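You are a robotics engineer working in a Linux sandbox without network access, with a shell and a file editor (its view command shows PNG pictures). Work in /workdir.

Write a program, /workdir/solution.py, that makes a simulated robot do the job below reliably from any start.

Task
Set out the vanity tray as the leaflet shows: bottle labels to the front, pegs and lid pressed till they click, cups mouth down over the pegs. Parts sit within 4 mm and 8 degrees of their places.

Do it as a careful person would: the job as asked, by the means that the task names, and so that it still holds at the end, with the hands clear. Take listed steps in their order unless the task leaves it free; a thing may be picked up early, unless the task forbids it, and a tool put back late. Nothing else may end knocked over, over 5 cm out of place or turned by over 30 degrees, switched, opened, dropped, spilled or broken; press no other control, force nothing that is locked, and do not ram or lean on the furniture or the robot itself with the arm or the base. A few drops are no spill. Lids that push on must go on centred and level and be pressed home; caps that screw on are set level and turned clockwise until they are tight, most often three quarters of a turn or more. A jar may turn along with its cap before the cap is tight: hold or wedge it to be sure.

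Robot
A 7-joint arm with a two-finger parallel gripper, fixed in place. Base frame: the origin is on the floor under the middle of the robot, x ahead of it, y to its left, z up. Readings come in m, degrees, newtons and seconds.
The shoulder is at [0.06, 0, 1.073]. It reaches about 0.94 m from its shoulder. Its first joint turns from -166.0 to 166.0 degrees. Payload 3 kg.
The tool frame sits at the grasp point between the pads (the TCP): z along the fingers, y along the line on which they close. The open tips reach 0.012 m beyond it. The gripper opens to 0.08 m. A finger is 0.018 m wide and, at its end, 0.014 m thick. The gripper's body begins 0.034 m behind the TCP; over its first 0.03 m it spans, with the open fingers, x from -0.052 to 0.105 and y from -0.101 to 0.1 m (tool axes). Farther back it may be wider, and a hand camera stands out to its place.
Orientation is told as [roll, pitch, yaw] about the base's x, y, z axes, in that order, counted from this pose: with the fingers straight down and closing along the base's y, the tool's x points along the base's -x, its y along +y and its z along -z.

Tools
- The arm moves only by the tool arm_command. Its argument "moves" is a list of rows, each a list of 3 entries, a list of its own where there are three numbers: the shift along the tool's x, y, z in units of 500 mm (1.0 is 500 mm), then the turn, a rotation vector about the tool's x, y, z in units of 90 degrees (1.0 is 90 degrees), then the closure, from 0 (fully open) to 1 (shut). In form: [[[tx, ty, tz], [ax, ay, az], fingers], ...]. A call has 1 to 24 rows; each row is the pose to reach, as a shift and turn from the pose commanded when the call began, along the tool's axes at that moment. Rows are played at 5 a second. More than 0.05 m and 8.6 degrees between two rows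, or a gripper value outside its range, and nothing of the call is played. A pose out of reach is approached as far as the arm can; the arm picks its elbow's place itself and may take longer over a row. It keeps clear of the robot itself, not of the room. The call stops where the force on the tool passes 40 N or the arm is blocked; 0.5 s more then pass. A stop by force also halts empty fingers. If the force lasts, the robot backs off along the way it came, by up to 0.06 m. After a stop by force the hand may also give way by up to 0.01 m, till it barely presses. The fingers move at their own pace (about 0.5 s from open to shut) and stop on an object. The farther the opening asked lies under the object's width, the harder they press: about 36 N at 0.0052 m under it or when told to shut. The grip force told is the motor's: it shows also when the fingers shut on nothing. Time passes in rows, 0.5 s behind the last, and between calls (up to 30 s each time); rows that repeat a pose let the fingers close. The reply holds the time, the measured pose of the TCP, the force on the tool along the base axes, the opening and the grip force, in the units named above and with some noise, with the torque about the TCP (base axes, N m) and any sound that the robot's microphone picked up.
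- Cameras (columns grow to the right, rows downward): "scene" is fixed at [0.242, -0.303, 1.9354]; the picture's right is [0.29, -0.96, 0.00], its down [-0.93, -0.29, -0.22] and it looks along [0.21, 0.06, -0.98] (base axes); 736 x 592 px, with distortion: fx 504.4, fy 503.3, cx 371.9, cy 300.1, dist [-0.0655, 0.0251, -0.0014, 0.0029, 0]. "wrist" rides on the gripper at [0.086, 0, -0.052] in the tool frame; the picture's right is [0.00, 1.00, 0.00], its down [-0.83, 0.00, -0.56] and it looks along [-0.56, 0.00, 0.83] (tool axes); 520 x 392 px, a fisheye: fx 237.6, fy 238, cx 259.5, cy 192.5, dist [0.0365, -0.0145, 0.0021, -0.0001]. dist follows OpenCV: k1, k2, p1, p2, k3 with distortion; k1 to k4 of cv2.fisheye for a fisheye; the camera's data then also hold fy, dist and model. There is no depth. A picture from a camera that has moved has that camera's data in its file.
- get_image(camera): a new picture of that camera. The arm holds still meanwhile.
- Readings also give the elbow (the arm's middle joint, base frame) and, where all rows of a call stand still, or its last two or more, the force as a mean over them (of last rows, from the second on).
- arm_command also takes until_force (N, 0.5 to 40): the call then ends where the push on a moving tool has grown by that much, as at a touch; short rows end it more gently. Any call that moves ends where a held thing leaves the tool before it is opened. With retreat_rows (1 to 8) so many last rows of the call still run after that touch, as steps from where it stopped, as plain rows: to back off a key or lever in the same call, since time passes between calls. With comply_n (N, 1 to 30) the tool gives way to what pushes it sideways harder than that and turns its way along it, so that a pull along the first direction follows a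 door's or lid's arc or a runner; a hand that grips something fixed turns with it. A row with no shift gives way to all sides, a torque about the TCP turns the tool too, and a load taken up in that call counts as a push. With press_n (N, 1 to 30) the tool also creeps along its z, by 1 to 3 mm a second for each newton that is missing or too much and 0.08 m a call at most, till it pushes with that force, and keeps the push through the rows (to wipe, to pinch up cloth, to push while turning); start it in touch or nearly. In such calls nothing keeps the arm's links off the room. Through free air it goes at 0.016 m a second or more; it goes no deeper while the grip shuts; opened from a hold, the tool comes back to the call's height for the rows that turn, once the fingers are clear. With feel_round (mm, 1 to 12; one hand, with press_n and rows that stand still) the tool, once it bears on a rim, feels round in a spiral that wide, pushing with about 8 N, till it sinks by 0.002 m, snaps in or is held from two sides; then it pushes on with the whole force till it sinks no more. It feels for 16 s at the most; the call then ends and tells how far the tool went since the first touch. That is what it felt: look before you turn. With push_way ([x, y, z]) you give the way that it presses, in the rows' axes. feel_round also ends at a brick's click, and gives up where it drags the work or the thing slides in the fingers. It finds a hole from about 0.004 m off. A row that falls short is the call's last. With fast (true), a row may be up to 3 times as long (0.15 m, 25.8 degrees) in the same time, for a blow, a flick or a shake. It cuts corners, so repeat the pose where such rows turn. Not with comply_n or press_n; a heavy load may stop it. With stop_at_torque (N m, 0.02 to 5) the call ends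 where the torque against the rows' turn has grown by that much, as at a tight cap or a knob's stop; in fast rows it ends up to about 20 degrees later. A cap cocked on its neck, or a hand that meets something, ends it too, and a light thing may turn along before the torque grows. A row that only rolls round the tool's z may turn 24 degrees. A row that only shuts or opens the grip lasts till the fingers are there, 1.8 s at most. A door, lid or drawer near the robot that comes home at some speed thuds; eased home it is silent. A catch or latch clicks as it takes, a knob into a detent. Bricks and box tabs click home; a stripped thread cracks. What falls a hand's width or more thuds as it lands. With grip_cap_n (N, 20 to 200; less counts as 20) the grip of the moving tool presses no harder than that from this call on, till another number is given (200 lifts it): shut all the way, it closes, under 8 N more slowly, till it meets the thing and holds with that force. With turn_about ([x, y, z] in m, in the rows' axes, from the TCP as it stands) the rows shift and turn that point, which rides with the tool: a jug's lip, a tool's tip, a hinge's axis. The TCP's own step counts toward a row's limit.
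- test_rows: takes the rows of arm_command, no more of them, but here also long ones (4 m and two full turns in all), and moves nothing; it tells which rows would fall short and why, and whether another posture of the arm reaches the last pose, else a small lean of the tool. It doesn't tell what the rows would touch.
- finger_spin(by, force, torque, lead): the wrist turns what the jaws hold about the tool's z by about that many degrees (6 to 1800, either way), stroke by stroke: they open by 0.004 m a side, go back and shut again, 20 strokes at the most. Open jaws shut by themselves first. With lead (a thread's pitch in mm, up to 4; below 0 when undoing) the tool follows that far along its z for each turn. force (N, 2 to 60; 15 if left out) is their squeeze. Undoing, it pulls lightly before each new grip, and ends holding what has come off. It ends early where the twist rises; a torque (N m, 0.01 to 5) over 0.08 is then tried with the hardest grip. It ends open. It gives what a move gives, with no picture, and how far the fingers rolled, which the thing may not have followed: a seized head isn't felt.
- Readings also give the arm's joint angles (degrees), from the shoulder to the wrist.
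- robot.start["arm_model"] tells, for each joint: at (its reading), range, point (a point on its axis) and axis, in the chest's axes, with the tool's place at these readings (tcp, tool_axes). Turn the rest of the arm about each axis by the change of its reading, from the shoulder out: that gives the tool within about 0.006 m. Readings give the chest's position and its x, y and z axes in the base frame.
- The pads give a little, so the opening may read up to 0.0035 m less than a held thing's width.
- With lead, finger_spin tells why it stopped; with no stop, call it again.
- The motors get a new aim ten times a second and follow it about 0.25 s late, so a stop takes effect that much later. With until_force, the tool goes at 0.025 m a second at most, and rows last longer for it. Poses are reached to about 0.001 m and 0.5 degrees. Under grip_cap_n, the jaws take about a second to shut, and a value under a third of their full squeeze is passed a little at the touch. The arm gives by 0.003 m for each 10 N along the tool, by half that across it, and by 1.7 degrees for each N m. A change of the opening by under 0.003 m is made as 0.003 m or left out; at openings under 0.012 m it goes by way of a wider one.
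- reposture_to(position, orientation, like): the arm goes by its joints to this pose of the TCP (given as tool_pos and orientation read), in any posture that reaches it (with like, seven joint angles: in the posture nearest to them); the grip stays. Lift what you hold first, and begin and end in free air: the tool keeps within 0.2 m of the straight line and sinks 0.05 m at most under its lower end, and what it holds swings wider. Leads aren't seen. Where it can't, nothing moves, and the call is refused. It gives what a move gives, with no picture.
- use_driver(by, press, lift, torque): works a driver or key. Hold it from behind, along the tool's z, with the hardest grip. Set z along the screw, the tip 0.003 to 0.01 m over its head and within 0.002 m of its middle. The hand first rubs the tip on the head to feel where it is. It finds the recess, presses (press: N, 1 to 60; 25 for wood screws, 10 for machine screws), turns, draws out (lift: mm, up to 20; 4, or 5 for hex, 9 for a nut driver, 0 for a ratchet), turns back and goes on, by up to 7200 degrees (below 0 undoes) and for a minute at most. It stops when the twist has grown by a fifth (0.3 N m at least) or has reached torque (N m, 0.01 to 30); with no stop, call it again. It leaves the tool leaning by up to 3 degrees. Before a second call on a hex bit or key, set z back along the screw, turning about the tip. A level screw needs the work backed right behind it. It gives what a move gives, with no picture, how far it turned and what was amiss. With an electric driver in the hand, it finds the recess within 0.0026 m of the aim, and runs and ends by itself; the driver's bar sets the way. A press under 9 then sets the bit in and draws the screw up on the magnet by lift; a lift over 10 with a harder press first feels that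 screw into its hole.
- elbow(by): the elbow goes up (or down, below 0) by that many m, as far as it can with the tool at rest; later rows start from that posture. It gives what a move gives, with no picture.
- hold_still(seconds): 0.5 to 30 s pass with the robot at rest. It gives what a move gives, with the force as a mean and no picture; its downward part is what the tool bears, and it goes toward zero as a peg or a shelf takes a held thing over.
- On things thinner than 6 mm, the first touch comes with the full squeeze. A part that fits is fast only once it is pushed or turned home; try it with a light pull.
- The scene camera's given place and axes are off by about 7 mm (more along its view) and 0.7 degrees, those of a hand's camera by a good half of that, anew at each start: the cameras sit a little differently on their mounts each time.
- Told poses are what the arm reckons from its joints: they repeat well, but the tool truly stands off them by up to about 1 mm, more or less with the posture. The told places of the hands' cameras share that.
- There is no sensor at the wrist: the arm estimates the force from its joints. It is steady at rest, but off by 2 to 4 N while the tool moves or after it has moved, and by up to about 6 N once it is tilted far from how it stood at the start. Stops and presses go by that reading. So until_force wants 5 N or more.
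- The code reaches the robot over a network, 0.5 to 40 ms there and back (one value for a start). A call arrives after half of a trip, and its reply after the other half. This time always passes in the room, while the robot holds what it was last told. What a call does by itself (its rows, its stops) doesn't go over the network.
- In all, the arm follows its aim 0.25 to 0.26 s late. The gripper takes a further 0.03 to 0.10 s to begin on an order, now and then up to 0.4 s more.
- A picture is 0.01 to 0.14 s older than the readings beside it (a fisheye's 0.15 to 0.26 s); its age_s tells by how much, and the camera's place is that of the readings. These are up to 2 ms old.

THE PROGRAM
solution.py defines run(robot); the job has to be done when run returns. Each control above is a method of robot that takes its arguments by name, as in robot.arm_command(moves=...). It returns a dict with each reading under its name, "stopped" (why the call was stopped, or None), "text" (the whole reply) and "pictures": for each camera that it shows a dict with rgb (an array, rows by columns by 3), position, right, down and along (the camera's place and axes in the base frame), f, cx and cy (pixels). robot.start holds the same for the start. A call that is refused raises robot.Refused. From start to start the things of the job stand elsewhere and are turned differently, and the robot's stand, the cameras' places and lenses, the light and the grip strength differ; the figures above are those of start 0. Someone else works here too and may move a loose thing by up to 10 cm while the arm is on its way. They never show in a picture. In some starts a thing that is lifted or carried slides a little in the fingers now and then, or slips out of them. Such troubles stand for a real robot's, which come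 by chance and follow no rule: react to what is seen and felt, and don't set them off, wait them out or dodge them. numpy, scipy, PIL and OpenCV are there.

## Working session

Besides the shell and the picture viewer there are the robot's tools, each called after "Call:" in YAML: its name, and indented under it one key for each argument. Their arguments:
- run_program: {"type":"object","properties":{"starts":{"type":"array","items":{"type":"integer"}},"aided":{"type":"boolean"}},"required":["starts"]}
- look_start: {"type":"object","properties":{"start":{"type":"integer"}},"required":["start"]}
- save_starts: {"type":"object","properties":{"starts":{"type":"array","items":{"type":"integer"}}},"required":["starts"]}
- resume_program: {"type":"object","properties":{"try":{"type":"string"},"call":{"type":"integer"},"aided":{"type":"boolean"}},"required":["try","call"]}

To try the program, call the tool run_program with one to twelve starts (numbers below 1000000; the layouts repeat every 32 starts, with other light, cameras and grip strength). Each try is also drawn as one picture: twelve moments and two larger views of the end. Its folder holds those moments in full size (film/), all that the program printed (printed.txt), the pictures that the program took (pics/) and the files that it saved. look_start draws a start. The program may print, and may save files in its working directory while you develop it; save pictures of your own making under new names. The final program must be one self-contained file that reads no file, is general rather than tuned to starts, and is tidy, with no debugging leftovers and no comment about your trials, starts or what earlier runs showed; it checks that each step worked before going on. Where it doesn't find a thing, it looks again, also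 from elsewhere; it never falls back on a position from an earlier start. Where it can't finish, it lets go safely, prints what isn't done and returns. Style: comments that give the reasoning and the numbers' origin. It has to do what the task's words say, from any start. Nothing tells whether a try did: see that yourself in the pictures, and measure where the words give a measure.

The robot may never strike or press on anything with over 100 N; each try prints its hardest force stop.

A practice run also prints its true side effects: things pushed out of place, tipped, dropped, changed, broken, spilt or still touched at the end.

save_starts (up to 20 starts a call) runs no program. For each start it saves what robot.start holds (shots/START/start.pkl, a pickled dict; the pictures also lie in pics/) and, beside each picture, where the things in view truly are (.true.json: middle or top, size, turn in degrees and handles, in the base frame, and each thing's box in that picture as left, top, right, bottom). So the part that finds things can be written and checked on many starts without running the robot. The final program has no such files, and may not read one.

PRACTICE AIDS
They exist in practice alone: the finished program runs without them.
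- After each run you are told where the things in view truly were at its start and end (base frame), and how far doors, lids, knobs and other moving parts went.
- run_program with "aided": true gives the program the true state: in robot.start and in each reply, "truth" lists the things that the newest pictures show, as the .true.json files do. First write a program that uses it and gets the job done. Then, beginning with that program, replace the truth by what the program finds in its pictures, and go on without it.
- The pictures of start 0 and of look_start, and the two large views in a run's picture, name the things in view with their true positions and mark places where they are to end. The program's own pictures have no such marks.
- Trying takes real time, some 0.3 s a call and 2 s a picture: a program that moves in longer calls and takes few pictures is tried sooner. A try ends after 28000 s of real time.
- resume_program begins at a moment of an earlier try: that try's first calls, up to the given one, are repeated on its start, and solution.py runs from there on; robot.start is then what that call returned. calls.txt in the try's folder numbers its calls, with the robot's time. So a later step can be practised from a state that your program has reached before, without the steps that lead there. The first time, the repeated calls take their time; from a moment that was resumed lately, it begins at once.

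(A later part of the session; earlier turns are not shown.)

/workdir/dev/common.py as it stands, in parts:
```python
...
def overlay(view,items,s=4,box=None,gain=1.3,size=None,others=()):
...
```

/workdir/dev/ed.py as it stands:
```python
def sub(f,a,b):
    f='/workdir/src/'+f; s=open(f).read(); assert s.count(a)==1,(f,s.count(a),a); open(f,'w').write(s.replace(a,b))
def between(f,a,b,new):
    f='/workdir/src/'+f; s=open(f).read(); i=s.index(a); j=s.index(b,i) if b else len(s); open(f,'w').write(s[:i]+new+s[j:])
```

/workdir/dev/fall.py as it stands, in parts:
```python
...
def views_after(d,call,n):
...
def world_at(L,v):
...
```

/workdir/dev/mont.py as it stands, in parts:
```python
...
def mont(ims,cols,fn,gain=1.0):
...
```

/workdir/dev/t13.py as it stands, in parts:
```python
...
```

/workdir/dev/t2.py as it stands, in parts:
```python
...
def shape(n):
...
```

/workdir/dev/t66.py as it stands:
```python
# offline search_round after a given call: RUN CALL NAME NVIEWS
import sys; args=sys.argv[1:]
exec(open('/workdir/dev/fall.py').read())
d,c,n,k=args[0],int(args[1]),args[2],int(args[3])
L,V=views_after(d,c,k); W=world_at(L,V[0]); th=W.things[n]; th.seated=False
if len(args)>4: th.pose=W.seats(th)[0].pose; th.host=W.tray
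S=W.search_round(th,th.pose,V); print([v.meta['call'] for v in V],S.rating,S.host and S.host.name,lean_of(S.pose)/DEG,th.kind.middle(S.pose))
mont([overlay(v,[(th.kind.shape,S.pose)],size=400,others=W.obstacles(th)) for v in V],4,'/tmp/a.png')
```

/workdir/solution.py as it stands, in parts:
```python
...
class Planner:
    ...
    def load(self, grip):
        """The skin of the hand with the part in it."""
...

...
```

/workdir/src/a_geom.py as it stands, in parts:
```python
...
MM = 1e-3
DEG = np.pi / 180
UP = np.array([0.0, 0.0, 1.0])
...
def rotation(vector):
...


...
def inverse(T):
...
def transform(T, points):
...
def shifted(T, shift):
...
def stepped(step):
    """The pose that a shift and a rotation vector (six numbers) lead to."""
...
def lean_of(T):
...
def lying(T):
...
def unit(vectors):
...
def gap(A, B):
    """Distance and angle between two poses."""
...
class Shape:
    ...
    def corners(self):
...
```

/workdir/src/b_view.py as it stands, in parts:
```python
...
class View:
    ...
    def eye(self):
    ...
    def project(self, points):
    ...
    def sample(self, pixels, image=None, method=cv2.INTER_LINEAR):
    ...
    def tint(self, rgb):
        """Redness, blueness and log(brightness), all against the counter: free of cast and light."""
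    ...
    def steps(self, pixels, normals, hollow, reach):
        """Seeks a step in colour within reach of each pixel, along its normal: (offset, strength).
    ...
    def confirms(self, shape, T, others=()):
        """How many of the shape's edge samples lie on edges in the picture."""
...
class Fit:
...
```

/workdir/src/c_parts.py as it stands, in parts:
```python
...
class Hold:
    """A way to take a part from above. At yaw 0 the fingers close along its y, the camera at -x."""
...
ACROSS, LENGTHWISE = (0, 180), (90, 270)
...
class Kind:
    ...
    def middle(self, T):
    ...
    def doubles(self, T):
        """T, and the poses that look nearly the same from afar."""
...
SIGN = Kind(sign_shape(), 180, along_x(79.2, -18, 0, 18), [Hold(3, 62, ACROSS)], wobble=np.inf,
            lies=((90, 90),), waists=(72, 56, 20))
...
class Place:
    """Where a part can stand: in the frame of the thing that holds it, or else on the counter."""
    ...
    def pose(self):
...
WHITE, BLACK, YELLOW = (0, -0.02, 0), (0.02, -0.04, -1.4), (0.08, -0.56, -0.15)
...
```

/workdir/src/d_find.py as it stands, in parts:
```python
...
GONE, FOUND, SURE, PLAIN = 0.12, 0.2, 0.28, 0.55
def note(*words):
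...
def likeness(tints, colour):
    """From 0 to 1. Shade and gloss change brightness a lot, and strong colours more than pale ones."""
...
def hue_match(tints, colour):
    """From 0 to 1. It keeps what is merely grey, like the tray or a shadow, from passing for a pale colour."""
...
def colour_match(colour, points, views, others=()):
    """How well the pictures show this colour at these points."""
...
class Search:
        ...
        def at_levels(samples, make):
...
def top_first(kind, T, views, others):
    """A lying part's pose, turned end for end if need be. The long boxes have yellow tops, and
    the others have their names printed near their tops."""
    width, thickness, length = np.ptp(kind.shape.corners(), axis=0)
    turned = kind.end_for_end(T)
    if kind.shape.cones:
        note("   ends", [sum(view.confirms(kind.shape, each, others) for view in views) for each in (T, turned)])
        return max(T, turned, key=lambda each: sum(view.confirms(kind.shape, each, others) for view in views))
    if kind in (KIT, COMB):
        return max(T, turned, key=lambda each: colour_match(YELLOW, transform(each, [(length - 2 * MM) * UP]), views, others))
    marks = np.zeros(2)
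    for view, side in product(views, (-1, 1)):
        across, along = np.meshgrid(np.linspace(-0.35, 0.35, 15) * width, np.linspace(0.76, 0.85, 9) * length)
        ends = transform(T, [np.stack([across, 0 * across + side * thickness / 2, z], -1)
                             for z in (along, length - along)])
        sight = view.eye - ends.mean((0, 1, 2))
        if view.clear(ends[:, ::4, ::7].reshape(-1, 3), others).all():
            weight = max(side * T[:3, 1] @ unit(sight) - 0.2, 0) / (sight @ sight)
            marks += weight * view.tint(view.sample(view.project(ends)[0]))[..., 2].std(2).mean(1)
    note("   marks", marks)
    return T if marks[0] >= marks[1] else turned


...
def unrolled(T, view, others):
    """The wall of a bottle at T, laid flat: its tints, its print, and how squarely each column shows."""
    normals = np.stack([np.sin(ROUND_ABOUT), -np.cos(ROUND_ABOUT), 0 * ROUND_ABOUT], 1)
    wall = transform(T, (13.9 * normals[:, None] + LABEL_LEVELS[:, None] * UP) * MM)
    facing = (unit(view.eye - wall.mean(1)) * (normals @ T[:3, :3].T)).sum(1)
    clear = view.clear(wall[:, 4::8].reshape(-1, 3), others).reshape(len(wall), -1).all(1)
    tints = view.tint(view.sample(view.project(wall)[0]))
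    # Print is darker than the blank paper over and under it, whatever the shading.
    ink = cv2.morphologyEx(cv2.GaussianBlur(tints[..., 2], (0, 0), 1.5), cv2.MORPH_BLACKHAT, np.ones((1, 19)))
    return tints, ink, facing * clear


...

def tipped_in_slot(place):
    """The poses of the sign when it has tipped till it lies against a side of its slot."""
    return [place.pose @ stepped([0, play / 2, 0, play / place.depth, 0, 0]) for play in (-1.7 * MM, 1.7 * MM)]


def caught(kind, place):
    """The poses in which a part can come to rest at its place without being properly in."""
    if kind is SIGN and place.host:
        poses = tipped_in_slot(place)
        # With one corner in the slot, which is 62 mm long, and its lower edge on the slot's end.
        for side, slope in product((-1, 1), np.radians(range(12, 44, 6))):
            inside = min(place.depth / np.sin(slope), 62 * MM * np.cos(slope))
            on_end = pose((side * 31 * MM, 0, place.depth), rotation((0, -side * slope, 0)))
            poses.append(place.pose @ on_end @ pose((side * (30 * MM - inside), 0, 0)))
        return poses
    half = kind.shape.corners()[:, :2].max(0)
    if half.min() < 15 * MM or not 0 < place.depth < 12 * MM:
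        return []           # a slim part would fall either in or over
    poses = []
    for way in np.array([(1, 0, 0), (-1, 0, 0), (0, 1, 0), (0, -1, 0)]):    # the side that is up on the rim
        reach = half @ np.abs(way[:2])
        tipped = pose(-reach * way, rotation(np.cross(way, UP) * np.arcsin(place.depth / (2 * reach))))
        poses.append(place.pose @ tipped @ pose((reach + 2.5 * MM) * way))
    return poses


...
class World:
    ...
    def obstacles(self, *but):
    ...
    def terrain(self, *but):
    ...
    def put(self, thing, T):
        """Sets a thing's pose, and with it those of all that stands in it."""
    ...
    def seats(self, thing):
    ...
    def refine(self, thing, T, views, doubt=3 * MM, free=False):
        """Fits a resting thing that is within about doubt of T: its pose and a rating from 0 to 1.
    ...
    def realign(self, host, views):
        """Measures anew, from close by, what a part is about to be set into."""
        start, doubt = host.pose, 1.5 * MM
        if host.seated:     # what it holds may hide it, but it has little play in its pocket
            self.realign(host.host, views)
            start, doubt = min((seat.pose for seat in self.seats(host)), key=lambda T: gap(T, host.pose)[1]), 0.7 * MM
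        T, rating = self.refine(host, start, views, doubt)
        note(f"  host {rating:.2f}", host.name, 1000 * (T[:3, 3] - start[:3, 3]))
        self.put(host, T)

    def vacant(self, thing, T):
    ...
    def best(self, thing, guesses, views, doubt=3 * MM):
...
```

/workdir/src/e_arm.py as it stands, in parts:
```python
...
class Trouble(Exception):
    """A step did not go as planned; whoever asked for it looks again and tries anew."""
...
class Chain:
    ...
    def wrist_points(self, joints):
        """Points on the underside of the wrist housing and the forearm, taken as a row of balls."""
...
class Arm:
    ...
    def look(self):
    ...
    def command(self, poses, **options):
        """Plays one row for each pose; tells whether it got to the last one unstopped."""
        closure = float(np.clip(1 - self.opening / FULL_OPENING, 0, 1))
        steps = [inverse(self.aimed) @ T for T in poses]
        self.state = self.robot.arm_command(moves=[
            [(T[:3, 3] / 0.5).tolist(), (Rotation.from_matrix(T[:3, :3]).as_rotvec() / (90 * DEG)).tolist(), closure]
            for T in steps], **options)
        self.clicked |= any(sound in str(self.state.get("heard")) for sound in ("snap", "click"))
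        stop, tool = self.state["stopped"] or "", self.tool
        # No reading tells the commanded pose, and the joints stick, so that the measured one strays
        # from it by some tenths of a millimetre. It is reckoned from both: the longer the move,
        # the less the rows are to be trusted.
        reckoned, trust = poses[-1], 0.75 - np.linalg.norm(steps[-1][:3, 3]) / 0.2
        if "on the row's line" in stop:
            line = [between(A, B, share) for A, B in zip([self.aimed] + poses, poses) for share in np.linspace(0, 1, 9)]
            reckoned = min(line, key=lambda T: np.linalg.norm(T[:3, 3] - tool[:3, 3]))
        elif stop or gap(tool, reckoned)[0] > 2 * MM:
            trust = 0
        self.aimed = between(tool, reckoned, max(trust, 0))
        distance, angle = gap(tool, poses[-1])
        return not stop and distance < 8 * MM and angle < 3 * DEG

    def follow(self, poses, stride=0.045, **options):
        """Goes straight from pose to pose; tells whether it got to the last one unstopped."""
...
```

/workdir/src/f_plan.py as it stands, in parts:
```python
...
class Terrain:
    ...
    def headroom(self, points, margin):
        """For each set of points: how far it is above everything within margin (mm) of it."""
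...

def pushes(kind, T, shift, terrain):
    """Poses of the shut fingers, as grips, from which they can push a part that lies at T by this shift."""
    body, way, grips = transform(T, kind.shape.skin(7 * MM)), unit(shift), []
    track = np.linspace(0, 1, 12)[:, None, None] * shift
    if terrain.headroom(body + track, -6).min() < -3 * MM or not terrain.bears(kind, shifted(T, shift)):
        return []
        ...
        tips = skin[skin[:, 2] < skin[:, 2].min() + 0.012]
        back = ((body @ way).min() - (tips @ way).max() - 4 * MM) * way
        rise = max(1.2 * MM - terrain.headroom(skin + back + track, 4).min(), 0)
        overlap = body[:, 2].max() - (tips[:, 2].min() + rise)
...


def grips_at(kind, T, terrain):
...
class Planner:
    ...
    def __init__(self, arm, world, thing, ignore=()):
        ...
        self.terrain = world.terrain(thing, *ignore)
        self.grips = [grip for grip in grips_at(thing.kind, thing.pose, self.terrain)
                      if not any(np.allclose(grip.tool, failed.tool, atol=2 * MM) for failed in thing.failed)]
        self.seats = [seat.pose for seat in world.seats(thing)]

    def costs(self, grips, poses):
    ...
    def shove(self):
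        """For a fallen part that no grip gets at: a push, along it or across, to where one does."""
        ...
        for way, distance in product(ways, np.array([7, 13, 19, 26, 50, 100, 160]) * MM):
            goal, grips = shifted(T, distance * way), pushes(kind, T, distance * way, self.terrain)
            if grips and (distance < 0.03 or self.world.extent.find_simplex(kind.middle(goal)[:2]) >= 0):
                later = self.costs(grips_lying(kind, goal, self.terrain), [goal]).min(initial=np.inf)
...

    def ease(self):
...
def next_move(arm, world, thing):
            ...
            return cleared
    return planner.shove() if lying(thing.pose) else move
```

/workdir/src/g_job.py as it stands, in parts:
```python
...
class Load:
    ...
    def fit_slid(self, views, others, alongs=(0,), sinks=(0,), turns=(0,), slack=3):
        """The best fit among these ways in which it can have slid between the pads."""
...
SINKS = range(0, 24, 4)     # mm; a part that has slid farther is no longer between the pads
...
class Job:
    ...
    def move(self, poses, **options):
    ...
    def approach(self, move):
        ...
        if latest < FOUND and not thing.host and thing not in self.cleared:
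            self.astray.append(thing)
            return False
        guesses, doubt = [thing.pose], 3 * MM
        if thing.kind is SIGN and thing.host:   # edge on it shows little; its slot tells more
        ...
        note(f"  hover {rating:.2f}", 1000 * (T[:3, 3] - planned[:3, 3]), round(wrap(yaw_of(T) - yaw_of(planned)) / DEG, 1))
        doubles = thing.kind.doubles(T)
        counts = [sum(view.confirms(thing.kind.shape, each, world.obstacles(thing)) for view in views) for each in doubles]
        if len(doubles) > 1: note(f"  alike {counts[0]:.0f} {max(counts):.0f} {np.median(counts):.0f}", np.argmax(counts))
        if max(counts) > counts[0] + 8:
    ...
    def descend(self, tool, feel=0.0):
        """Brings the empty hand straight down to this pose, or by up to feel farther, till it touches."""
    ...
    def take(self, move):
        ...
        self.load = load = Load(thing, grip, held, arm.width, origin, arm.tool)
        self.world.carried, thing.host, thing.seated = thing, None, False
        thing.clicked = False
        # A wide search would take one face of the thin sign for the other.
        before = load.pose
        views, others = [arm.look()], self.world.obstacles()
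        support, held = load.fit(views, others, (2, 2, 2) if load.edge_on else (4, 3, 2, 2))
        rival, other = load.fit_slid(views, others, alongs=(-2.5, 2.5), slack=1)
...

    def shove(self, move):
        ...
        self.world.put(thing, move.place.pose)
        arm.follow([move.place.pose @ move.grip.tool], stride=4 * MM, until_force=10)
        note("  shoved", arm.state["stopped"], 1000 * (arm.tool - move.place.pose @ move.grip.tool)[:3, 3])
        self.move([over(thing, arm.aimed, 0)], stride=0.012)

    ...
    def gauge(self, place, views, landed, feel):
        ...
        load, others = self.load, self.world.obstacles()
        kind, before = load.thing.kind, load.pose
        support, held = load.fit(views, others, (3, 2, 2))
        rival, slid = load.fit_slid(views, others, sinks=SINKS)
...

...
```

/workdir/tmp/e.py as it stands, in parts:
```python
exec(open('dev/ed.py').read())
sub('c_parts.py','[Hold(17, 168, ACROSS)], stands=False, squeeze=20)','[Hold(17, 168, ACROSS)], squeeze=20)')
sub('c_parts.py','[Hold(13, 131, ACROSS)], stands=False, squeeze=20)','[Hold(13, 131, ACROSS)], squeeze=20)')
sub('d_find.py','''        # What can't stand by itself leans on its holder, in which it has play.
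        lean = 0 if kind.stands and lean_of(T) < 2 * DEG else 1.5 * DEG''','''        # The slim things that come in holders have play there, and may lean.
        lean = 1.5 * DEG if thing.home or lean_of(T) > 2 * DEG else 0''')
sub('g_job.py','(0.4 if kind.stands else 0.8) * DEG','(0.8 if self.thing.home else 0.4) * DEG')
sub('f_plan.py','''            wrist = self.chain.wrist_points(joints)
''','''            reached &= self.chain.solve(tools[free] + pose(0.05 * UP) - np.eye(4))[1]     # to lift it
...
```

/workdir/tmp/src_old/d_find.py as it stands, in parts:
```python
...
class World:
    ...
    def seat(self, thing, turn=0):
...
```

```bash
cd /workdir; python3 dev/t66.py runs/033_start12 64 "right peg" 4; python3 dev/t66.py runs/033_start13 1319 sign 2; cp /tmp/a.png /tmp/b.png; python3 dev/t66.py runs/033_start13 1355 sign 2 s; python3 -c "
import cv2,numpy as np
a=cv2.imread('/tmp/a.png');b=cv2.imread('/tmp/b.png'); cv2.imwrite('/tmp/a.png',np.hstack([b[:399,:800],a[:399,:800]]))"
```

```text
   relocate right peg there 0.00
   search right peg 0.00 1 0.18
   search right peg 0.03 1 0.32
   search right peg 0.06 4 0.19
   search right peg 0.09 12 0.28
   search free 0.32
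[69, 73, 76, 80] 0.32343724489212033 None 90.0 [ 0.7959 -0.0435  0.7472]
   relocate sign there 0.00
   search sign 0.00 0 0.00
   search sign 0.03 1 0.18
   search sign 0.06 2 0.05
   search sign 0.09 18 0.13
   search free 0.12
[1323, 1327] 0.5045372 rack 40.531015652185644 [0.0853 0.4513 0.795 ]
   relocate sign there 0.42
[1356, 1358] 0.41778386 tray 1.7287555547580873 [0.5613 0.1467 0.7894]
```

View /tmp/a.png

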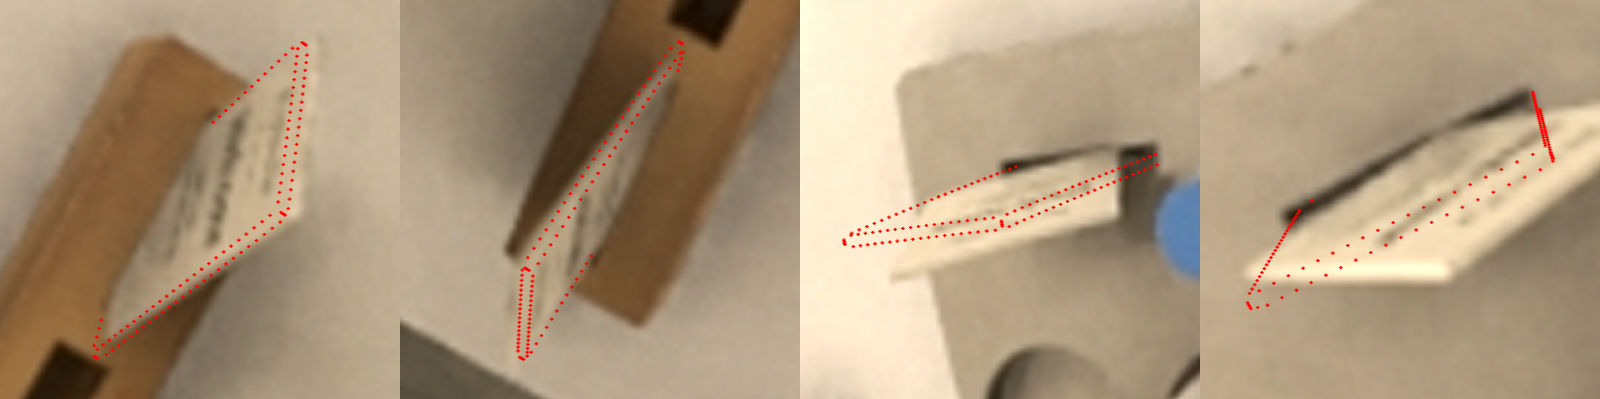

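```bash
cd /workdir; python3 - <<'E'
exec(open('dev/ed.py').read())
between('d_find.py','def tipped_in_slot(place):','    half = kind.shape.corners()[:, :2].max(0)','''def tipped_in_slot(place):
    """The poses of the sign when it has tipped till it lies against a side of its slot."""
    return [place.pose @ stepped([0, play / 2, 0, play / place.depth, 0, 0]) for play in (-1.7 * MM, 1.7 * MM)]


def caught(kind, place):
    """The poses in which a part can come to rest at its place without being properly in."""
    if kind is SIGN and place.host:
        # It can also stick with one corner in its slot, which is 62 mm long, and its edge on the slot's end.
        cocked = [np.eye(4)]
        for side, slope in product((-1, 1), np.radians(range(12, 44, 6))):
            inside = min(place.depth / np.sin(slope), 62 * MM * np.cos(slope))
            cocked.append(pose((side * 31 * MM, 0, place.depth), rotation((0, -side * slope, 0)))
                          @ pose((side * (30 * MM - inside), 0, 0)))
        return [T @ turn for T in tipped_in_slot(place) for turn in cocked]
''')
sub('f_plan.py','''    return planner.shove() if lying(thing.pose) else move''','''    return planner.shove() if lying(thing.pose) and np.isinf(planner.ease()) else move''')
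sub('f_plan.py','''        back = ((body @ way).min() - (tips @ way).max() - 4 * MM) * way
''','''        back = ((body @ way).min() - (tips @ way).max() - RUN_UP) * way
''')
sub('f_plan.py','''def pushes(kind, T, shift, terrain):''','''RUN_UP = 4 * MM     # between the fingers and a part that they are about to push


def pushes(kind, T, shift, terrain):''')
sub('g_job.py','''        arm.follow([move.place.pose @ move.grip.tool], stride=4 * MM, until_force=10)
        note("  shoved", arm.state["stopped"], 1000 * (arm.tool - move.place.pose @ move.grip.tool)[:3, 3])
''','''        arm.follow([shifted(start, shift + RUN_UP * unit(shift))], stride=4 * MM, until_force=10)
        note("  shoved", arm.state["stopped"], 1000 * (arm.tool - move.place.pose @ move.grip.tool)[:3, 3])
''')
sub('g_job.py','''        self.astray.append(thing)
        self.descend(thing.pose @ move.grip.tool)
''','''        start, shift = thing.pose @ move.grip.tool, (move.place.pose - thing.pose)[:3, 3]
        thing.failed += (move.grip,)    # it is not pushed the same way twice
        self.astray.append(thing)
        self.descend(start)
''')
sub('f_plan.py','''            goal, grips = shifted(T, distance * way), pushes(kind, T, distance * way, self.terrain)
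''','''            goal, grips = shifted(T, distance * way), self.untried(pushes(kind, T, distance * way, self.terrain))
''')
sub('f_plan.py','''        self.grips = [grip for grip in grips_at(thing.kind, thing.pose, self.terrain)
                      if not any(np.allclose(grip.tool, failed.tool, atol=2 * MM) for failed in thing.failed)]
        self.seats = [seat.pose for seat in world.seats(thing)]
''','''        self.grips = self.untried(grips_at(thing.kind, thing.pose, self.terrain))
        self.seats = [seat.pose for seat in world.seats(thing)]

    def untried(self, grips):
        return [grip for grip in grips
                if not any(np.allclose(grip.tool, failed.tool, atol=2 * MM) for failed in self.thing.failed)]
''')
E
cat > dev/t67.py <<'E'
# offline confirm of the sign: RUN CALL NVIEWS
import sys; args=sys.argv[1:]
exec(open('/workdir/dev/fall.py').read())
d,c,k=args[0],int(args[1]),int(args[2])
L,V=views_after(d,c,k); W=world_at(L,V[0]); th=W.things['sign']; place=min(W.seats(th),key=lambda p:gap(p.pose,th.pose)[1])
for j in range(1,k+1):
    t0=time.time(); T,r=W.refine(th,th.pose,V[:j],1.5*MM); A,s=W.best(th,caught(SIGN,place),V[:j],1.5*MM); print(j,round(r,2),round(s,2),round(lean_of(A)/DEG),round(time.time()-t0,1))
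mont([overlay(v,[(th.kind.shape,A)],size=400,others=W.obstacles(th)) for v in V],4,'/tmp/a.png')
E
python3 dev/t66.py runs/033_start13 1319 sign 2; python3 dev/t67.py runs/033_start13 1353 3; for r in 033_start12 032_start8 031_start4 031_start5 030_start20; do grep -A14 "^sign seat" runs/$r/notes.txt | grep -E "lowered|after" | tail -2; done
```

```text
   relocate sign there 0.00
   search sign 0.00 0 0.00
   search sign 0.03 1 0.18
   search sign 0.06 2 0.05
   search sign 0.09 18 0.13
   search free 0.12
[1323, 1327] 0.50193334 rack 42.00680668163181 [0.0823 0.4498 0.7943]
1 0.7 0.17 10 0.5
2 0.46 0.19 11 0.9
3 0.43 0.21 9 1.4
  lowered [0. 0.] [-0.   0.2  0.5] of 10.0 [-0.7, -0.9, 1.9] 1049
  after 0.86 rival 0.14 [0.8 0.1 0.5] 2.6
  lowered [0. 0.] [0.3 0.2 0.4] of 10.0 [-0.3, 1.2, 2.4] 991
  after 0.65 rival 0.16 [0.7 0.3 0.4] 3.4
  lowered [ 1. -1.] [ 0.  -0.2  0.2] of 10.0 [0.8, 0.5, 0.1] 554
  after 0.68 rival 0.14 [ 1.6 -0.6  0.1] 2.7
```

```bash
cd /workdir; cat src/a_geom.py src/b_view.py; cat dev/build.sh dev/strip.py; sed -n 80,120p dev/hook.py
```

```text
from dataclasses import dataclass
from functools import cache, cached_property
from itertools import product

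import cv2
import numpy as np
from scipy.ndimage import gaussian_filter1d, grey_closing
from scipy.spatial import ConvexHull, Delaunay
from scipy.spatial.transform import Rotation

MM = 1e-3
DEG = np.pi / 180
UP = np.array([0.0, 0.0, 1.0])


# ----------------------------------------------------------------------------------------------
# Poses, as 4 x 4 matrices
# ----------------------------------------------------------------------------------------------

def pose(position=(0, 0, 0), axes=None):
    T = np.eye(4)
    T[:3, 3] = position
    if axes is not None:
        T[:3, :3] = axes
    return T


def rotation(vector):
    return cv2.Rodrigues(np.asarray(vector, float))[0]


def upright(x, y, z, yaw=0.0):
    return pose((x, y, z), rotation((0, 0, yaw)))


def inverse(T):
    return np.linalg.inv(T)


def transform(T, points):
    return np.asarray(points) @ T[:3, :3].T + T[:3, 3]


def shifted(T, shift):
    return pose(T[:3, 3] + shift, T[:3, :3])


def stepped(step):
    """The pose that a shift and a rotation vector (six numbers) lead to."""
    return pose(step[:3], rotation(step[3:6]))


def nudged(T, step):
    """T after a small shift and turn in the base's axes, about its own origin."""
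    return pose(T[:3, 3] + step[:3], rotation(step[3:6]) @ T[:3, :3])


def between(A, B, share):
    """The pose so far along the straight way from A to B."""
    turn = Rotation.from_matrix(A[:3, :3].T @ B[:3, :3]).as_rotvec()
    return pose(A[:3, 3] + share * (B[:3, 3] - A[:3, 3]), A[:3, :3] @ rotation(share * turn))


def yaw_of(T):
    return np.arctan2(T[1, 0] - T[0, 1], T[0, 0] + T[1, 1])


def lean_of(T):
    return np.arccos(np.clip(T[2, 2], -1, 1))


def lying(T):
    return lean_of(T) > 45 * DEG


def wrap(angle, period=2 * np.pi):
    return (angle + period / 2) % period - period / 2


def unit(vectors):
    return vectors / (np.linalg.norm(vectors, axis=-1, keepdims=True) + 1e-12)


def gap(A, B):
    """Distance and angle between two poses."""
    turn = Rotation.from_matrix(A[:3, :3].T @ B[:3, :3])
    return np.linalg.norm(A[:3, 3] - B[:3, 3]), turn.magnitude()


# ----------------------------------------------------------------------------------------------
# Shapes: convex solids (what hides and what collides) and edges (what a picture shows)
# ----------------------------------------------------------------------------------------------

def circle(radius, z, x=0.0, y=0.0, sides=32):
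    angle = np.arange(sides) * 2 * np.pi / sides
    return np.stack([x + radius * np.cos(angle), y + radius * np.sin(angle), np.full(sides, z)], 1)


def rectangle(length, width, z, x=0.0, y=0.0):
    signs = np.array([[-1, -1, 0], [1, -1, 0], [1, 1, 0], [-1, 1, 0]])
    return signs * [length / 2, width / 2, 0] + [x, y, z]


class Shape:
    """A thing's form. It is built in millimetres and kept in metres, with z up from its foot."""

    def __init__(self):
        self.solids = []                # (corners, face planes) of each convex piece ...
        self.pockets = []               # ... and of each one that is cut out of them
        self.points = np.zeros((0, 3))  # samples on its fixed edges ...
        self.tangents = np.zeros((0, 3))
        self.hollow = np.zeros(0, bool)  # ... and whether they rim a hollow, which looks darker
        self.cones = []                 # round walls, whose outline depends on the viewpoint

    def solid(self, *rings, cut=False):
        corners = np.vstack(rings) * MM
        planes = np.unique(ConvexHull(corners).equations.round(6), axis=0)
        (self.pockets if cut else self.solids).append((corners, planes))
        return self

    def _edge(self, points, tangents, hollow):
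        self.points = np.vstack([self.points, points * MM])
        self.tangents = np.vstack([self.tangents, unit(tangents)])
        self.hollow = np.append(self.hollow, np.full(len(points), hollow))
        return self

    def line(self, a, b, hollow=False, spare=2.5, spacing=3.0):
        """A straight edge. Its ends are spared, since corners are rounded and blurred."""
        a, b = np.array(a, float), np.array(b, float)
        length = np.linalg.norm(b - a)
        if length <= 2 * spare:
            return self
        along = np.linspace(spare, length - spare, int(np.clip(length / spacing, 2, 30)))
        return self._edge(a + np.outer(along / length, b - a), np.tile(b - a, (len(along), 1)), hollow)

    def outline(self, corners, **style):
        for a, b in zip(corners, np.roll(corners, -1, 0)):
            self.line(a, b, **style)
        return self

    def ring(self, radius, z, x=0.0, y=0.0, hollow=False):
        points = circle(radius, z, x, y, int(np.clip(2.2 * radius, 16, 56)))
        return self._edge(points, np.cross(UP, points - [x, y, z]), hollow)

    def box(self, length, width, height, foot=0.0, spare=2.5):
        low, high = rectangle(length, width, foot), rectangle(length, width, height)
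        for a, b in zip(low, high):
            self.line(a, b, spare=spare)
        return self.solid(low, high).outline(low, spare=spare).outline(high, spare=spare)

    def lathe(self, profile, rings=()):
        """A turned body through the given (radius, height) pairs; rings are its visible creases."""
        for (r0, z0), (r1, z1) in zip(profile, profile[1:]):
            if z1 > z0:
                self.solid(circle(r0, z0, sides=20), circle(r1, z1, sides=20))
                if z1 - z0 >= 6:
                    self.cones.append(np.array([r0, z0, r1, z1]) * MM)
        for radius, z in rings:
            self.ring(radius, z)
        return self

    def edges(self, eye):
        """Edge samples (points, tangents, hollow) as seen from eye, all in the shape's own frame."""
        points, tangents = [self.points], [self.tangents]
        bearing, reach = np.arctan2(eye[1], eye[0]), np.hypot(eye[0], eye[1])
        for r0, z0, r1, z1 in self.cones:
            # Sight lines graze a cone where cos(angle) = its radius at eye level / the eye's reach.
            level = r0 + (r1 - r0) * (eye[2] - z0) / (z1 - z0)
            if abs(level) < 0.95 * reach:
                share = np.linspace(0.08, 0.92, int(np.clip((z1 - z0) / (3 * MM), 3, 24)))[:, None]
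                for angle in bearing + np.arccos(level / reach) * np.array([-1, 1]):
                    out = np.array([np.cos(angle), np.sin(angle), 0])
                    a, b = r0 * out + z0 * UP, r1 * out + z1 * UP
                    points.append(a + share * (b - a))
                    tangents.append(np.tile(unit(b - a), (len(share), 1)))
        points = np.vstack(points)
        return points, np.vstack(tangents), np.pad(self.hollow, (0, len(points) - len(self.hollow)))

    def entry(self, starts, ends, grow):
        """The share of each segment at which it enters the shape, grown by so much (else inf)."""
        starts = np.broadcast_to(starts, ends.shape)
        span = ends - starts
        way = unit(span)

        def crossings(pieces, grow):
            for corners, planes in pieces:
                middle = corners.mean(0)
                size = np.linalg.norm(corners - middle, axis=1).max() + abs(grow)
                to_middle = middle - starts
                passing = (to_middle ** 2).sum(1) - (to_middle * way).sum(1) ** 2
                near = np.flatnonzero(passing < size ** 2)
                if len(near):
                    rate = span[near] @ planes[:, :3].T
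                    room = grow - planes[:, 3] - starts[near] @ planes[:, :3].T
                    cut = room / np.where(rate == 0, 1e-12, rate)
                    enter = np.maximum(np.where(rate < 0, cut, 0).max(1), 0)
                    yield near, enter, np.minimum(np.where(rate >= 0, cut, 1).min(1), 1)

        first = np.full(len(ends), np.inf)
        for near, enter, leave in crossings(self.solids, grow):
            first[near] = np.minimum(first[near], np.where(enter < leave, enter, np.inf))
        for near, enter, leave in crossings(self.pockets, -grow):
            within = (enter <= first[near]) & (first[near] < leave)
            first[near[within]] = np.where(leave < 1, leave, np.inf)[within]
        return first

    def hides(self, eye, points, grow):
        return np.isfinite(self.entry(eye, points, grow))

    def corners(self):
        return np.vstack([corners for corners, _ in self.solids])

    @cache
    def skin(self, spacing):
        """Points all over the surface, about so far apart."""
        points = []
        for corners, _ in self.solids:
            for a, b, c in corners[ConvexHull(corners).simplices]:
                n = int(max(np.linalg.norm([a - b, b - c, c - a], axis=1)) / spacing) + 1
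                i, j = np.array([(i, j) for i in range(n + 1) for j in range(n + 1 - i)]).T / n
                points.append(a + np.outer(i, b - a) + np.outer(j, c - a))
        points = np.vstack([self.corners()] + points)
        return points[np.unique(np.round(points / spacing), axis=0, return_index=True)[1]]


# ----------------------------------------------------------------------------------------------
# Pictures, and fitting shapes to their edges
# ----------------------------------------------------------------------------------------------

class View:
    """One picture of the hand's camera, with the poses that the tool and the camera had."""

    def __init__(self, picture, tool, mount, opening):
        self.rgb = picture["rgb"].astype(np.float32)
        self.smooth = cv2.GaussianBlur(self.rgb, (0, 0), 0.6)
        self.tool, self.camera = tool, tool @ mount
        self.own = [(PALM, tool), (finger_shape(opening), tool)]    # what of the hand is in the way
        self.focal = np.array([picture["f"], picture.get("fy", picture["f"])])
        self.centre = np.array([picture["cx"], picture["cy"]])
        self.lens = picture["dist"]
        # The brightest fifth of any picture of the work is the white counter.
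        some = self.smooth[::4, ::4].reshape(-1, 3)
        self.white = np.median(some[some.sum(1) >= np.percentile(some.sum(1), 80)], 0)

    @property
    def eye(self):
        return self.camera[:3, 3]

    def pixels(self, local):
        """Pixels of points given in the camera's frame, and whether they are in the picture."""
        x, y, z = local[..., 0], local[..., 1], local[..., 2]
        off_axis = np.sqrt(x * x + y * y) + 1e-9
        angle = np.arctan2(off_axis, z)
        k, a2 = self.lens, angle * angle
        scale = angle * (1 + a2 * (k[0] + a2 * (k[1] + a2 * (k[2] + a2 * k[3])))) / off_axis
        u, v = x * scale * self.focal[0] + self.centre[0], y * scale * self.focal[1] + self.centre[1]
        rows, columns = self.rgb.shape[:2]
        # The fisheye's picture is a disc that goes black a little beyond 59 degrees.
        inside = (u > 3) & (v > 3) & (u < columns - 4) & (v < rows - 4) & (angle < 59 * DEG)
        return np.stack([u, v], -1), inside

    def project(self, points):
        return self.pixels(transform(inverse(self.camera), points))

    def sample(self, pixels, image=None, method=cv2.INTER_LINEAR):
        image = self.smooth if image is None else image
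        if pixels.size == 0:
            return np.zeros(pixels.shape[:-1] + image.shape[2:], np.float32)
        grid = pixels.reshape(len(pixels), -1, 2).astype(np.float32)
        values = cv2.remap(image, grid, None, method, borderMode=cv2.BORDER_REPLICATE)
        return values.reshape(pixels.shape[:-1] + image.shape[2:])

    def tint(self, rgb):
        """Redness, blueness and log(brightness), all against the counter: free of cast and light."""
        level = (np.maximum(rgb, 0) + 6) / (self.white + 6)     # 6 damps the grain in the dark
        top = level.max(-1, keepdims=True)
        return np.concatenate([(level[..., ::2] - level[..., 1:2]) / top, np.log(top)], -1)

    def clear(self, points, others=()):
        """Which points are in the picture with neither the robot nor the other things before them."""
        seen = self.project(points)[1]
        for shape, T, grow in [(s, T, 2 * MM) for s, T in self.own] + [(s, T, MM) for s, T in others]:
            back, index = inverse(T), np.flatnonzero(seen)
            seen[index] = ~shape.hides(transform(back, self.eye), transform(back, points[index]), grow)
        return seen

    def visible_edges(self, shape, T, others=()):
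        """The shape's edge samples that show: own points, pixels, normals in the picture, hollow."""
        eye = transform(inverse(T), self.eye)
        points, tangents, hollow = shape.edges(eye)
        keep = ~shape.hides(eye, points, -0.4 * MM)
        keep[keep] = self.clear(transform(T, points[keep]), others)
        points, tangents, hollow = points[keep], tangents[keep], hollow[keep]
        pixels = self.project(transform(T, points))[0]
        along = unit(self.project(transform(T, points + 0.5 * MM * tangents))[0] - pixels)
        # Rims run anticlockwise seen from above, so this normal points out of the hollow.
        return points, pixels, along[:, ::-1] * [-1, 1], hollow

    def steps(self, pixels, normals, hollow, reach):
        """Seeks a step in colour within reach of each pixel, along its normal: (offset, strength).

        Strength runs from 0 (no more than grain) to 1 (a clear edge)."""
        across = np.arange(-reach - 1, reach + 1.01, 0.5)
        along = normals[:, ::-1] * [1, -1]
        grid = (pixels[:, None, None] + across[:, None, None] * normals[:, None, None]
                + np.array([-1.5, 0, 1.5])[:, None] * along[:, None, None])
        profile = self.sample(grid, method=cv2.INTER_CUBIC).mean(2)
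        slope = profile[:, 2:] - profile[:, :-2]
        size = np.where(hollow[:, None], slope.mean(2), np.sqrt((slope ** 2).mean(2)))
        before, middle, after = size[:, :-2], size[:, 1:-1], size[:, 2:]
        places = across[2:-2]
        merit = np.sqrt(np.maximum(middle, 0)) * np.exp(-0.5 * (places / reach) ** 2)
        merit *= (middle >= before) & (middle > after)
        best = (np.arange(len(pixels)), merit.argmax(1))
        bend = np.minimum(before[best] - 2 * middle[best] + after[best], -1e-6)
        offset = places[best[1]] + np.clip(0.25 * (before[best] - after[best]) / bend, -0.25, 0.25)
        # The grain makes slopes of up to about 1.5 grey levels a pixel.
        strength = np.clip((middle[best] - 1.5) / 4, 0, 1) * (merit[best] > 0)
        return offset, strength

    def confirms(self, shape, T, others=()):
        """How many of the shape's edge samples lie on edges in the picture."""
        _, pixels, normals, hollow = self.visible_edges(shape, T, others)
        offset, strength = self.steps(pixels, normals, hollow, 2)
        return strength[np.abs(offset) < 1].sum()


@dataclass
class Fit:
    step: np.ndarray      # the numbers that were sought
    spread: np.ndarray    # their standard deviations
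    support: float        # the share of the visible edges that the pictures confirm
    count: int            # the number of visible edge samples


def fit_edges(shape, placing, sigma, reaches, others=()):
    """Finds the numbers that lay the shape's edges on those in the pictures.

    placing(numbers) gives a (view, camera pose, shape pose) for each picture; sigma tells how far
    each number may be from zero; reaches are the search widths in pixels, one for each round."""
    sigma = np.array(sigma, float)
    free = np.flatnonzero(sigma > 0)
    step = np.zeros(len(sigma))
    for reach in reaches:
        matches, strengths = [], []
        for view, camera, T in placing(step):
            # Seen from a camera that has moved, the shape is as if it had moved the other way.
            points, pixels, normals, hollow = view.visible_edges(
                shape, view.camera @ inverse(camera) @ T, others)
            offset, strength = view.steps(pixels, normals, hollow, reach)
            matches.append((points, normals, (pixels * normals).sum(1) + offset))
            strengths.append(strength)
        strength = np.concatenate(strengths)

        def misses(numbers):
            return np.concatenate([
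                (view.pixels(transform(inverse(camera) @ T, points))[0] * normals).sum(1) - found
                for (view, camera, T), (points, normals, found) in zip(placing(numbers), matches)])

        miss = misses(step)
        probes = np.diag(0.01 * sigma)[free]
        jacobian = np.stack([(misses(step + probe) - miss) / 0.01 for probe in probes], 1)
        change = np.zeros(len(free))
        for width in np.geomspace(0.6 * reach, max(0.2 * reach, 0.45), 6):
            weight = strength / (1 + ((miss + jacobian @ change) / width) ** 2) ** 2
            # Neighbouring samples err alike, so each counts as if it were 1 pixel uncertain.
            normal = jacobian.T @ (jacobian * weight[:, None]) + np.eye(len(free))
            change = -np.linalg.solve(normal, jacobian.T @ (weight * miss) + step[free] / sigma[free])
        step[free] += change * sigma[free]
    spread = np.zeros(len(sigma))
    spread[free] = np.sqrt(np.diag(np.linalg.inv(normal))) * sigma[free]
    agree = strength * (np.abs(miss + jacobian @ change) < 0.8)
    return Fit(step, spread, agree.sum() / max(len(agree), 1), len(agree))


def fit_pose(shape, T, views, sigma, reaches, others=()):
    """Refines the pose of a shape at rest; sigma is for shifts and turns in the base's axes."""
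    def placing(step):
        moved = nudged(T, step)
        return [(view, view.camera, moved) for view in views]

    fit = fit_edges(shape, placing, sigma, reaches, others)
    return nudged(T, fit.step), fit
#!/bin/bash
cd /workdir; cat src/[a-z]_*.py > solution.py
if [ "$1" != final ]; then cat dev/hook.py >> solution.py; else python3 dev/strip.py; fi
python3 -c "import ast;ast.parse(open('solution.py').read())"
import re
s=open('/workdir/solution.py').read()
s=s.replace('def note(*words):\n    print(*words)\n\n\n','')
s=re.sub(r'(?m)^ *(if .*: )?note\(.*\n','',s)
s=re.sub(r'(?m)^.*# dev$\n','',s)
assert 'note(' not in s and '_n()' not in s
open('/workdir/solution.py','w').write(s)
        print(_tb.format_exc()); raise
    finally:
        note('TIMES', round(_time.time() - _t0), 'cpu', round(_time.process_time()), {k: (v[0], round(v[1])) for k, v in _T.items()})
        j = _JOB[0]
        _LOG.update(base=_BASE, mount=j.arm.mount, tray=j.world.tray.pose, counter=j.world.counter, start={k: v for k, v in j.arm.robot.start.items() if k != "pictures"},
                    end={k: (t.pose, t.seated) for k, t in j.world.things.items()})
        _pickle.dump(_LOG, open("log.pkl", "wb"))

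_NOTES = []
def note(*w):
    _NOTES.append(" ".join(str(x) for x in w)); open("notes.txt", "w").write("\n".join(_NOTES) + "\n")
```

```bash
cd /workdir; python3 - <<'E'
exec(open('dev/ed.py').read())
sub('b_view.py','''    spread: np.ndarray    # their standard deviations
''','')
sub('b_view.py','''    spread = np.zeros(len(sigma))
    spread[free] = np.sqrt(np.diag(np.linalg.inv(normal))) * sigma[free]
''','')
sub('b_view.py','Fit(step, spread, agree','Fit(step, agree')
sub('a_geom.py','from dataclasses import dataclass\n','''"""Sets out the vanity tray as its leaflet shows.

The hand's camera is first calibrated on the tray. Each part is then found by laying a model of its
edges on pictures from several sides. In the leaflet's order, each is taken with the grip that leaves
the hand most room, measured again in the fingers, and lowered into its seat by touch; pegs and lid
are pressed till they click. Every step is checked by a picture or a reading. What has been moved, or
has slipped out of the fingers, is sought anew and picked up however it lies.
"""

from dataclasses import dataclass
''')
sub('g_job.py','''        # A wide search would take one face of the thin sign for the other.
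        before = load.pose
        views, others = [arm.look()], self.world.obstacles()
''','''        before = load.pose  # dev
        views, others = [arm.look()], self.world.obstacles()
        # A wide search would take one face of the thin sign for the other.
''')
sub('g_job.py','''        kind, before = load.thing.kind, load.pose
''','''        kind = load.thing.kind
        before = load.pose  # dev
''')
sub('g_job.py','''        self.world.carried, thing.host, thing.seated = thing, None, False
        thing.clicked = False
''','''        self.world.carried = thing
        thing.host, thing.seated, thing.clicked = None, False, False
''')
sub('e_arm.py','''        steps = [inverse(self.aimed) @ T for T in poses]
        self.state = self.robot.arm_command(moves=[
            [(T[:3, 3] / 0.5).tolist(), (Rotation.from_matrix(T[:3, :3]).as_rotvec() / (90 * DEG)).tolist(), closure]
            for T in steps], **options)
''','''        steps = np.array([inverse(self.aimed) @ T for T in poses])
        shifts, turns = steps[:, :3, 3] / 0.5, Rotation.from_matrix(steps[:, :3, :3]).as_rotvec() / (90 * DEG)
        try:
            self.state = self.robot.arm_command(
                moves=[[shift, turn, closure] for shift, turn in zip(shifts.tolist(), turns.tolist())], **options)
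        except self.robot.Refused as refusal:
            raise Trouble(f"the arm refused a move ({refusal})") from None
''')
E
cat > dev/lint.py <<'E'
import ast,re,collections
s=open('/workdir/solution.py').read(); t=ast.parse(s)
words=collections.Counter(re.findall(r'\w+',re.sub(r'#.*','',s)))
for n in ast.walk(t):
    if isinstance(n,(ast.FunctionDef,ast.ClassDef)):
        if words[n.name]<2 and not n.name.startswith('__'): print('unused',n.name)
    if isinstance(n,ast.FunctionDef):
        st={x.id for x in ast.walk(n) if isinstance(x,ast.Name) and isinstance(x.ctx,ast.Store)}|{a.arg for a in n.args.args}
        ld={x.id for x in ast.walk(n) if isinstance(x,ast.Name) and isinstance(x.ctx,ast.Load)}
        for v in st-ld-{'_','self'}: print('local',n.name,v)
    if isinstance(n,(ast.Import,ast.ImportFrom)):
        for a in n.names:
            if words[a.asname or a.name]<2: print('import',a.name)
for n in t.body:
    if isinstance(n,ast.Assign):
        for x in ast.walk(n):
            if isinstance(x,ast.Name) and isinstance(x.ctx,ast.Store) and words[x.id]<2: print('const',x.id)
    if isinstance(n,ast.ClassDef):
        for m in n.body:
            if isinstance(m,ast.AnnAssign) and words[m.target.id]<2: print('field',m.target.id)
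for i,l in enumerate(s.split('\n'),1):
    if len(l)>120: print('long',i,len(l),l.strip()[:150])
print(len(s.split('\n')),'lines')
E
dev/build.sh final; python3 dev/lint.py; grep -n "spread" dev/t13.py | head -2
```

```text
unused run
local realign rating
long 575 124 Hold(16, 90, ACROSS, slack=18, cost=2, final=False), Hold(40, 90, LENGTHWISE, slack=6, cost=2, final=False)],
long 585 134 [Hold(9, 17, LENGTHWISE, x, slack=7, tilts=(0, 8, -8, 16, -16)) for x in (-36.5, 36.5)] + [Hold(56, 8, ACROSS, slack=22)])
long 701 121 match = np.concatenate([likeness(view.tint(view.sample(view.project(points[view.clear(points, others)])[0])), colour)
long 774 121 colours = at_levels(core, lambda _, tints: likeness(tints, thing.colour) ** 0.5 * hue_match(tints, thing.colour))
long 827 126 return max(T, turned, key=lambda each: colour_match(YELLOW, transform(each, [(length - 2 * MM) * UP]), views, others))
long 980 125 return np.linalg.norm(thing.kind.middle(thing.pose) - thing.kind.middle(seat.pose)) < 3.8 * MM and turn < 7 * DEG
long 1510 124 short = np.maximum((0.01 if slip else 0.025) - terrain.headroom(chain.wrist_points(way), 14 if slip else 24), 0)
long 1646 121 costs = np.array([self.CROWDING[margin] for margin in margins]) + np.where(tilts < 76, (tilts / 55) ** 6, np.inf)
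long 1887 123 there = not (look or arm.alarmed) or load.fit_slid([arm.look()], self.world.obstacles(), sinks=SINKS)[0] > 0.35
long 2039 121 if afar.rating > max(best.rating - 0.1, GONE) and (best.rating < SURE or gap(afar.pose, best.pose)[0] > 0.1):
long 2079 123 counts = [sum(view.confirms(thing.kind.shape, each, world.obstacles(thing)) for view in views) for each in doubles]
long 2114 124 origin = Place(thing.pose) if thing.host is None else Place(inverse(thing.host.pose) @ thing.pose, thing.host, 0.03)
2396 lines
```

```bash
cd /workdir; python3 - <<'E'
exec(open('dev/ed.py').read())
sub('c_parts.py','''               Hold(16, 90, ACROSS, slack=18, cost=2, final=False), Hold(40, 90, LENGTHWISE, slack=6, cost=2, final=False)],
''','''               Hold(16, 90, ACROSS, slack=18, cost=2, final=False),
               Hold(40, 90, LENGTHWISE, slack=6, cost=2, final=False)],
''')
sub('c_parts.py',''' for x in (-36.5, 36.5)] + [Hold(56, 8, ACROSS, slack=22)])''',''' for x in (-36.5, 36.5)]
            + [Hold(56, 8, ACROSS, slack=22)])''')
sub('d_find.py','''    match = np.concatenate([likeness(view.tint(view.sample(view.project(points[view.clear(points, others)])[0])), colour)
                            for view in views])
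    return match.mean() if len(match) else 0.0
''','''    tints = np.vstack([view.tints_at(points[view.clear(points, others)]) for view in views])
    return likeness(tints, colour).mean() if len(tints) else 0.0
''')
sub('b_view.py','''    def clear(self, points, others=()):''','''    def tints_at(self, points):
        return self.tint(self.sample(self.project(points)[0]))

    def clear(self, points, others=()):''')
sub('d_find.py','view.tint(view.sample(view.project(ends)[0]))[..., 2]','view.tints_at(ends)[..., 2]')
sub('d_find.py','tints = view.tint(view.sample(view.project(wall)[0]))','tints = view.tints_at(wall)')
sub('d_find.py','''        colours = at_levels(core, lambda _, tints: likeness(tints, thing.colour) ** 0.5 * hue_match(tints, thing.colour))
''','''        colours = at_levels(core, lambda _, seen: likeness(seen, thing.colour) ** 0.5 * hue_match(seen, thing.colour))
''')
sub('d_find.py','''        return max(T, turned, key=lambda each: colour_match(YELLOW, transform(each, [(length - 2 * MM) * UP]), views, others))
''','''        top = [(length - 2 * MM) * UP]
        return max(T, turned, key=lambda each: colour_match(YELLOW, transform(each, top), views, others))
''')
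sub('d_find.py','''            return np.linalg.norm(thing.kind.middle(thing.pose) - thing.kind.middle(seat.pose)) < 3.8 * MM and turn < 7 * DEG
''','''            off = np.linalg.norm(thing.kind.middle(thing.pose) - thing.kind.middle(seat.pose))
            return off < 3.8 * MM and turn < 7 * DEG
''')
sub('d_find.py','''        T, rating = self.refine(host, start, views, doubt)
        note(f"  host {rating:.2f}", host.name, 1000 * (T[:3, 3] - start[:3, 3]))
        self.put(host, T)
''','''        self.put(host, self.refine(host, start, views, doubt)[0])
        note("  host", host.name, 1000 * (host.pose[:3, 3] - start[:3, 3]))
''')
sub('f_plan.py','''            short = np.maximum((0.01 if slip else 0.025) - terrain.headroom(chain.wrist_points(way), 14 if slip else 24), 0)
''','''            room, margin = (0.01, 14) if slip else (0.025, 24)
            short = np.maximum(room - terrain.headroom(chain.wrist_points(way), margin), 0)
''')
sub('f_plan.py','''        costs = np.array([self.CROWDING[margin] for margin in margins]) + np.where(tilts < 76, (tilts / 55) ** 6, np.inf)
''','''        costs = np.where(tilts < 76, (tilts / 55) ** 6, np.inf) + [self.CROWDING[margin] for margin in margins]
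''')
sub('g_job.py','''            there = not (look or arm.alarmed) or load.fit_slid([arm.look()], self.world.obstacles(), sinks=SINKS)[0] > 0.35
''','''            there = (not (look or arm.alarmed)
                     or load.fit_slid([arm.look()], self.world.obstacles(), sinks=SINKS)[0] > 0.35)
''')
sub('g_job.py','''            if afar.rating > max(best.rating - 0.1, GONE) and (best.rating < SURE or gap(afar.pose, best.pose)[0] > 0.1):
''','''            promising = afar.rating > max(best.rating - 0.1, GONE)
            if promising and (best.rating < SURE or gap(afar.pose, best.pose)[0] > 0.1):
''')
sub('g_job.py','''        doubles = thing.kind.doubles(T)
        counts = [sum(view.confirms(thing.kind.shape, each, world.obstacles(thing)) for view in views) for each in doubles]
''','''        doubles, others = thing.kind.doubles(T), world.obstacles(thing)
        counts = [sum(view.confirms(thing.kind.shape, each, others) for view in views) for each in doubles]
''')
sub('g_job.py','''        origin = Place(thing.pose) if thing.host is None else Place(inverse(thing.host.pose) @ thing.pose, thing.host, 0.03)
''','''        origin = Place(inverse(thing.host.pose) @ thing.pose, thing.host, 0.03) if thing.host else Place(thing.pose)
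''')
E
dev/build.sh final; python3 dev/lint.py; python3 dev/t13.py 0 | tail -3; python3 dev/t66.py runs/033_start12 64 "right peg" 4 | tail -1; dev/build.sh
```

```text
unused run
2404 lines
0 22s ['conditioner 2mm -170deg 0.0', 'body lotion 2mm -9deg 0.0'] low: []
[69, 73, 76, 80] 0.32343724489212033 None 90.0 [ 0.7959 -0.0435  0.7472]
```

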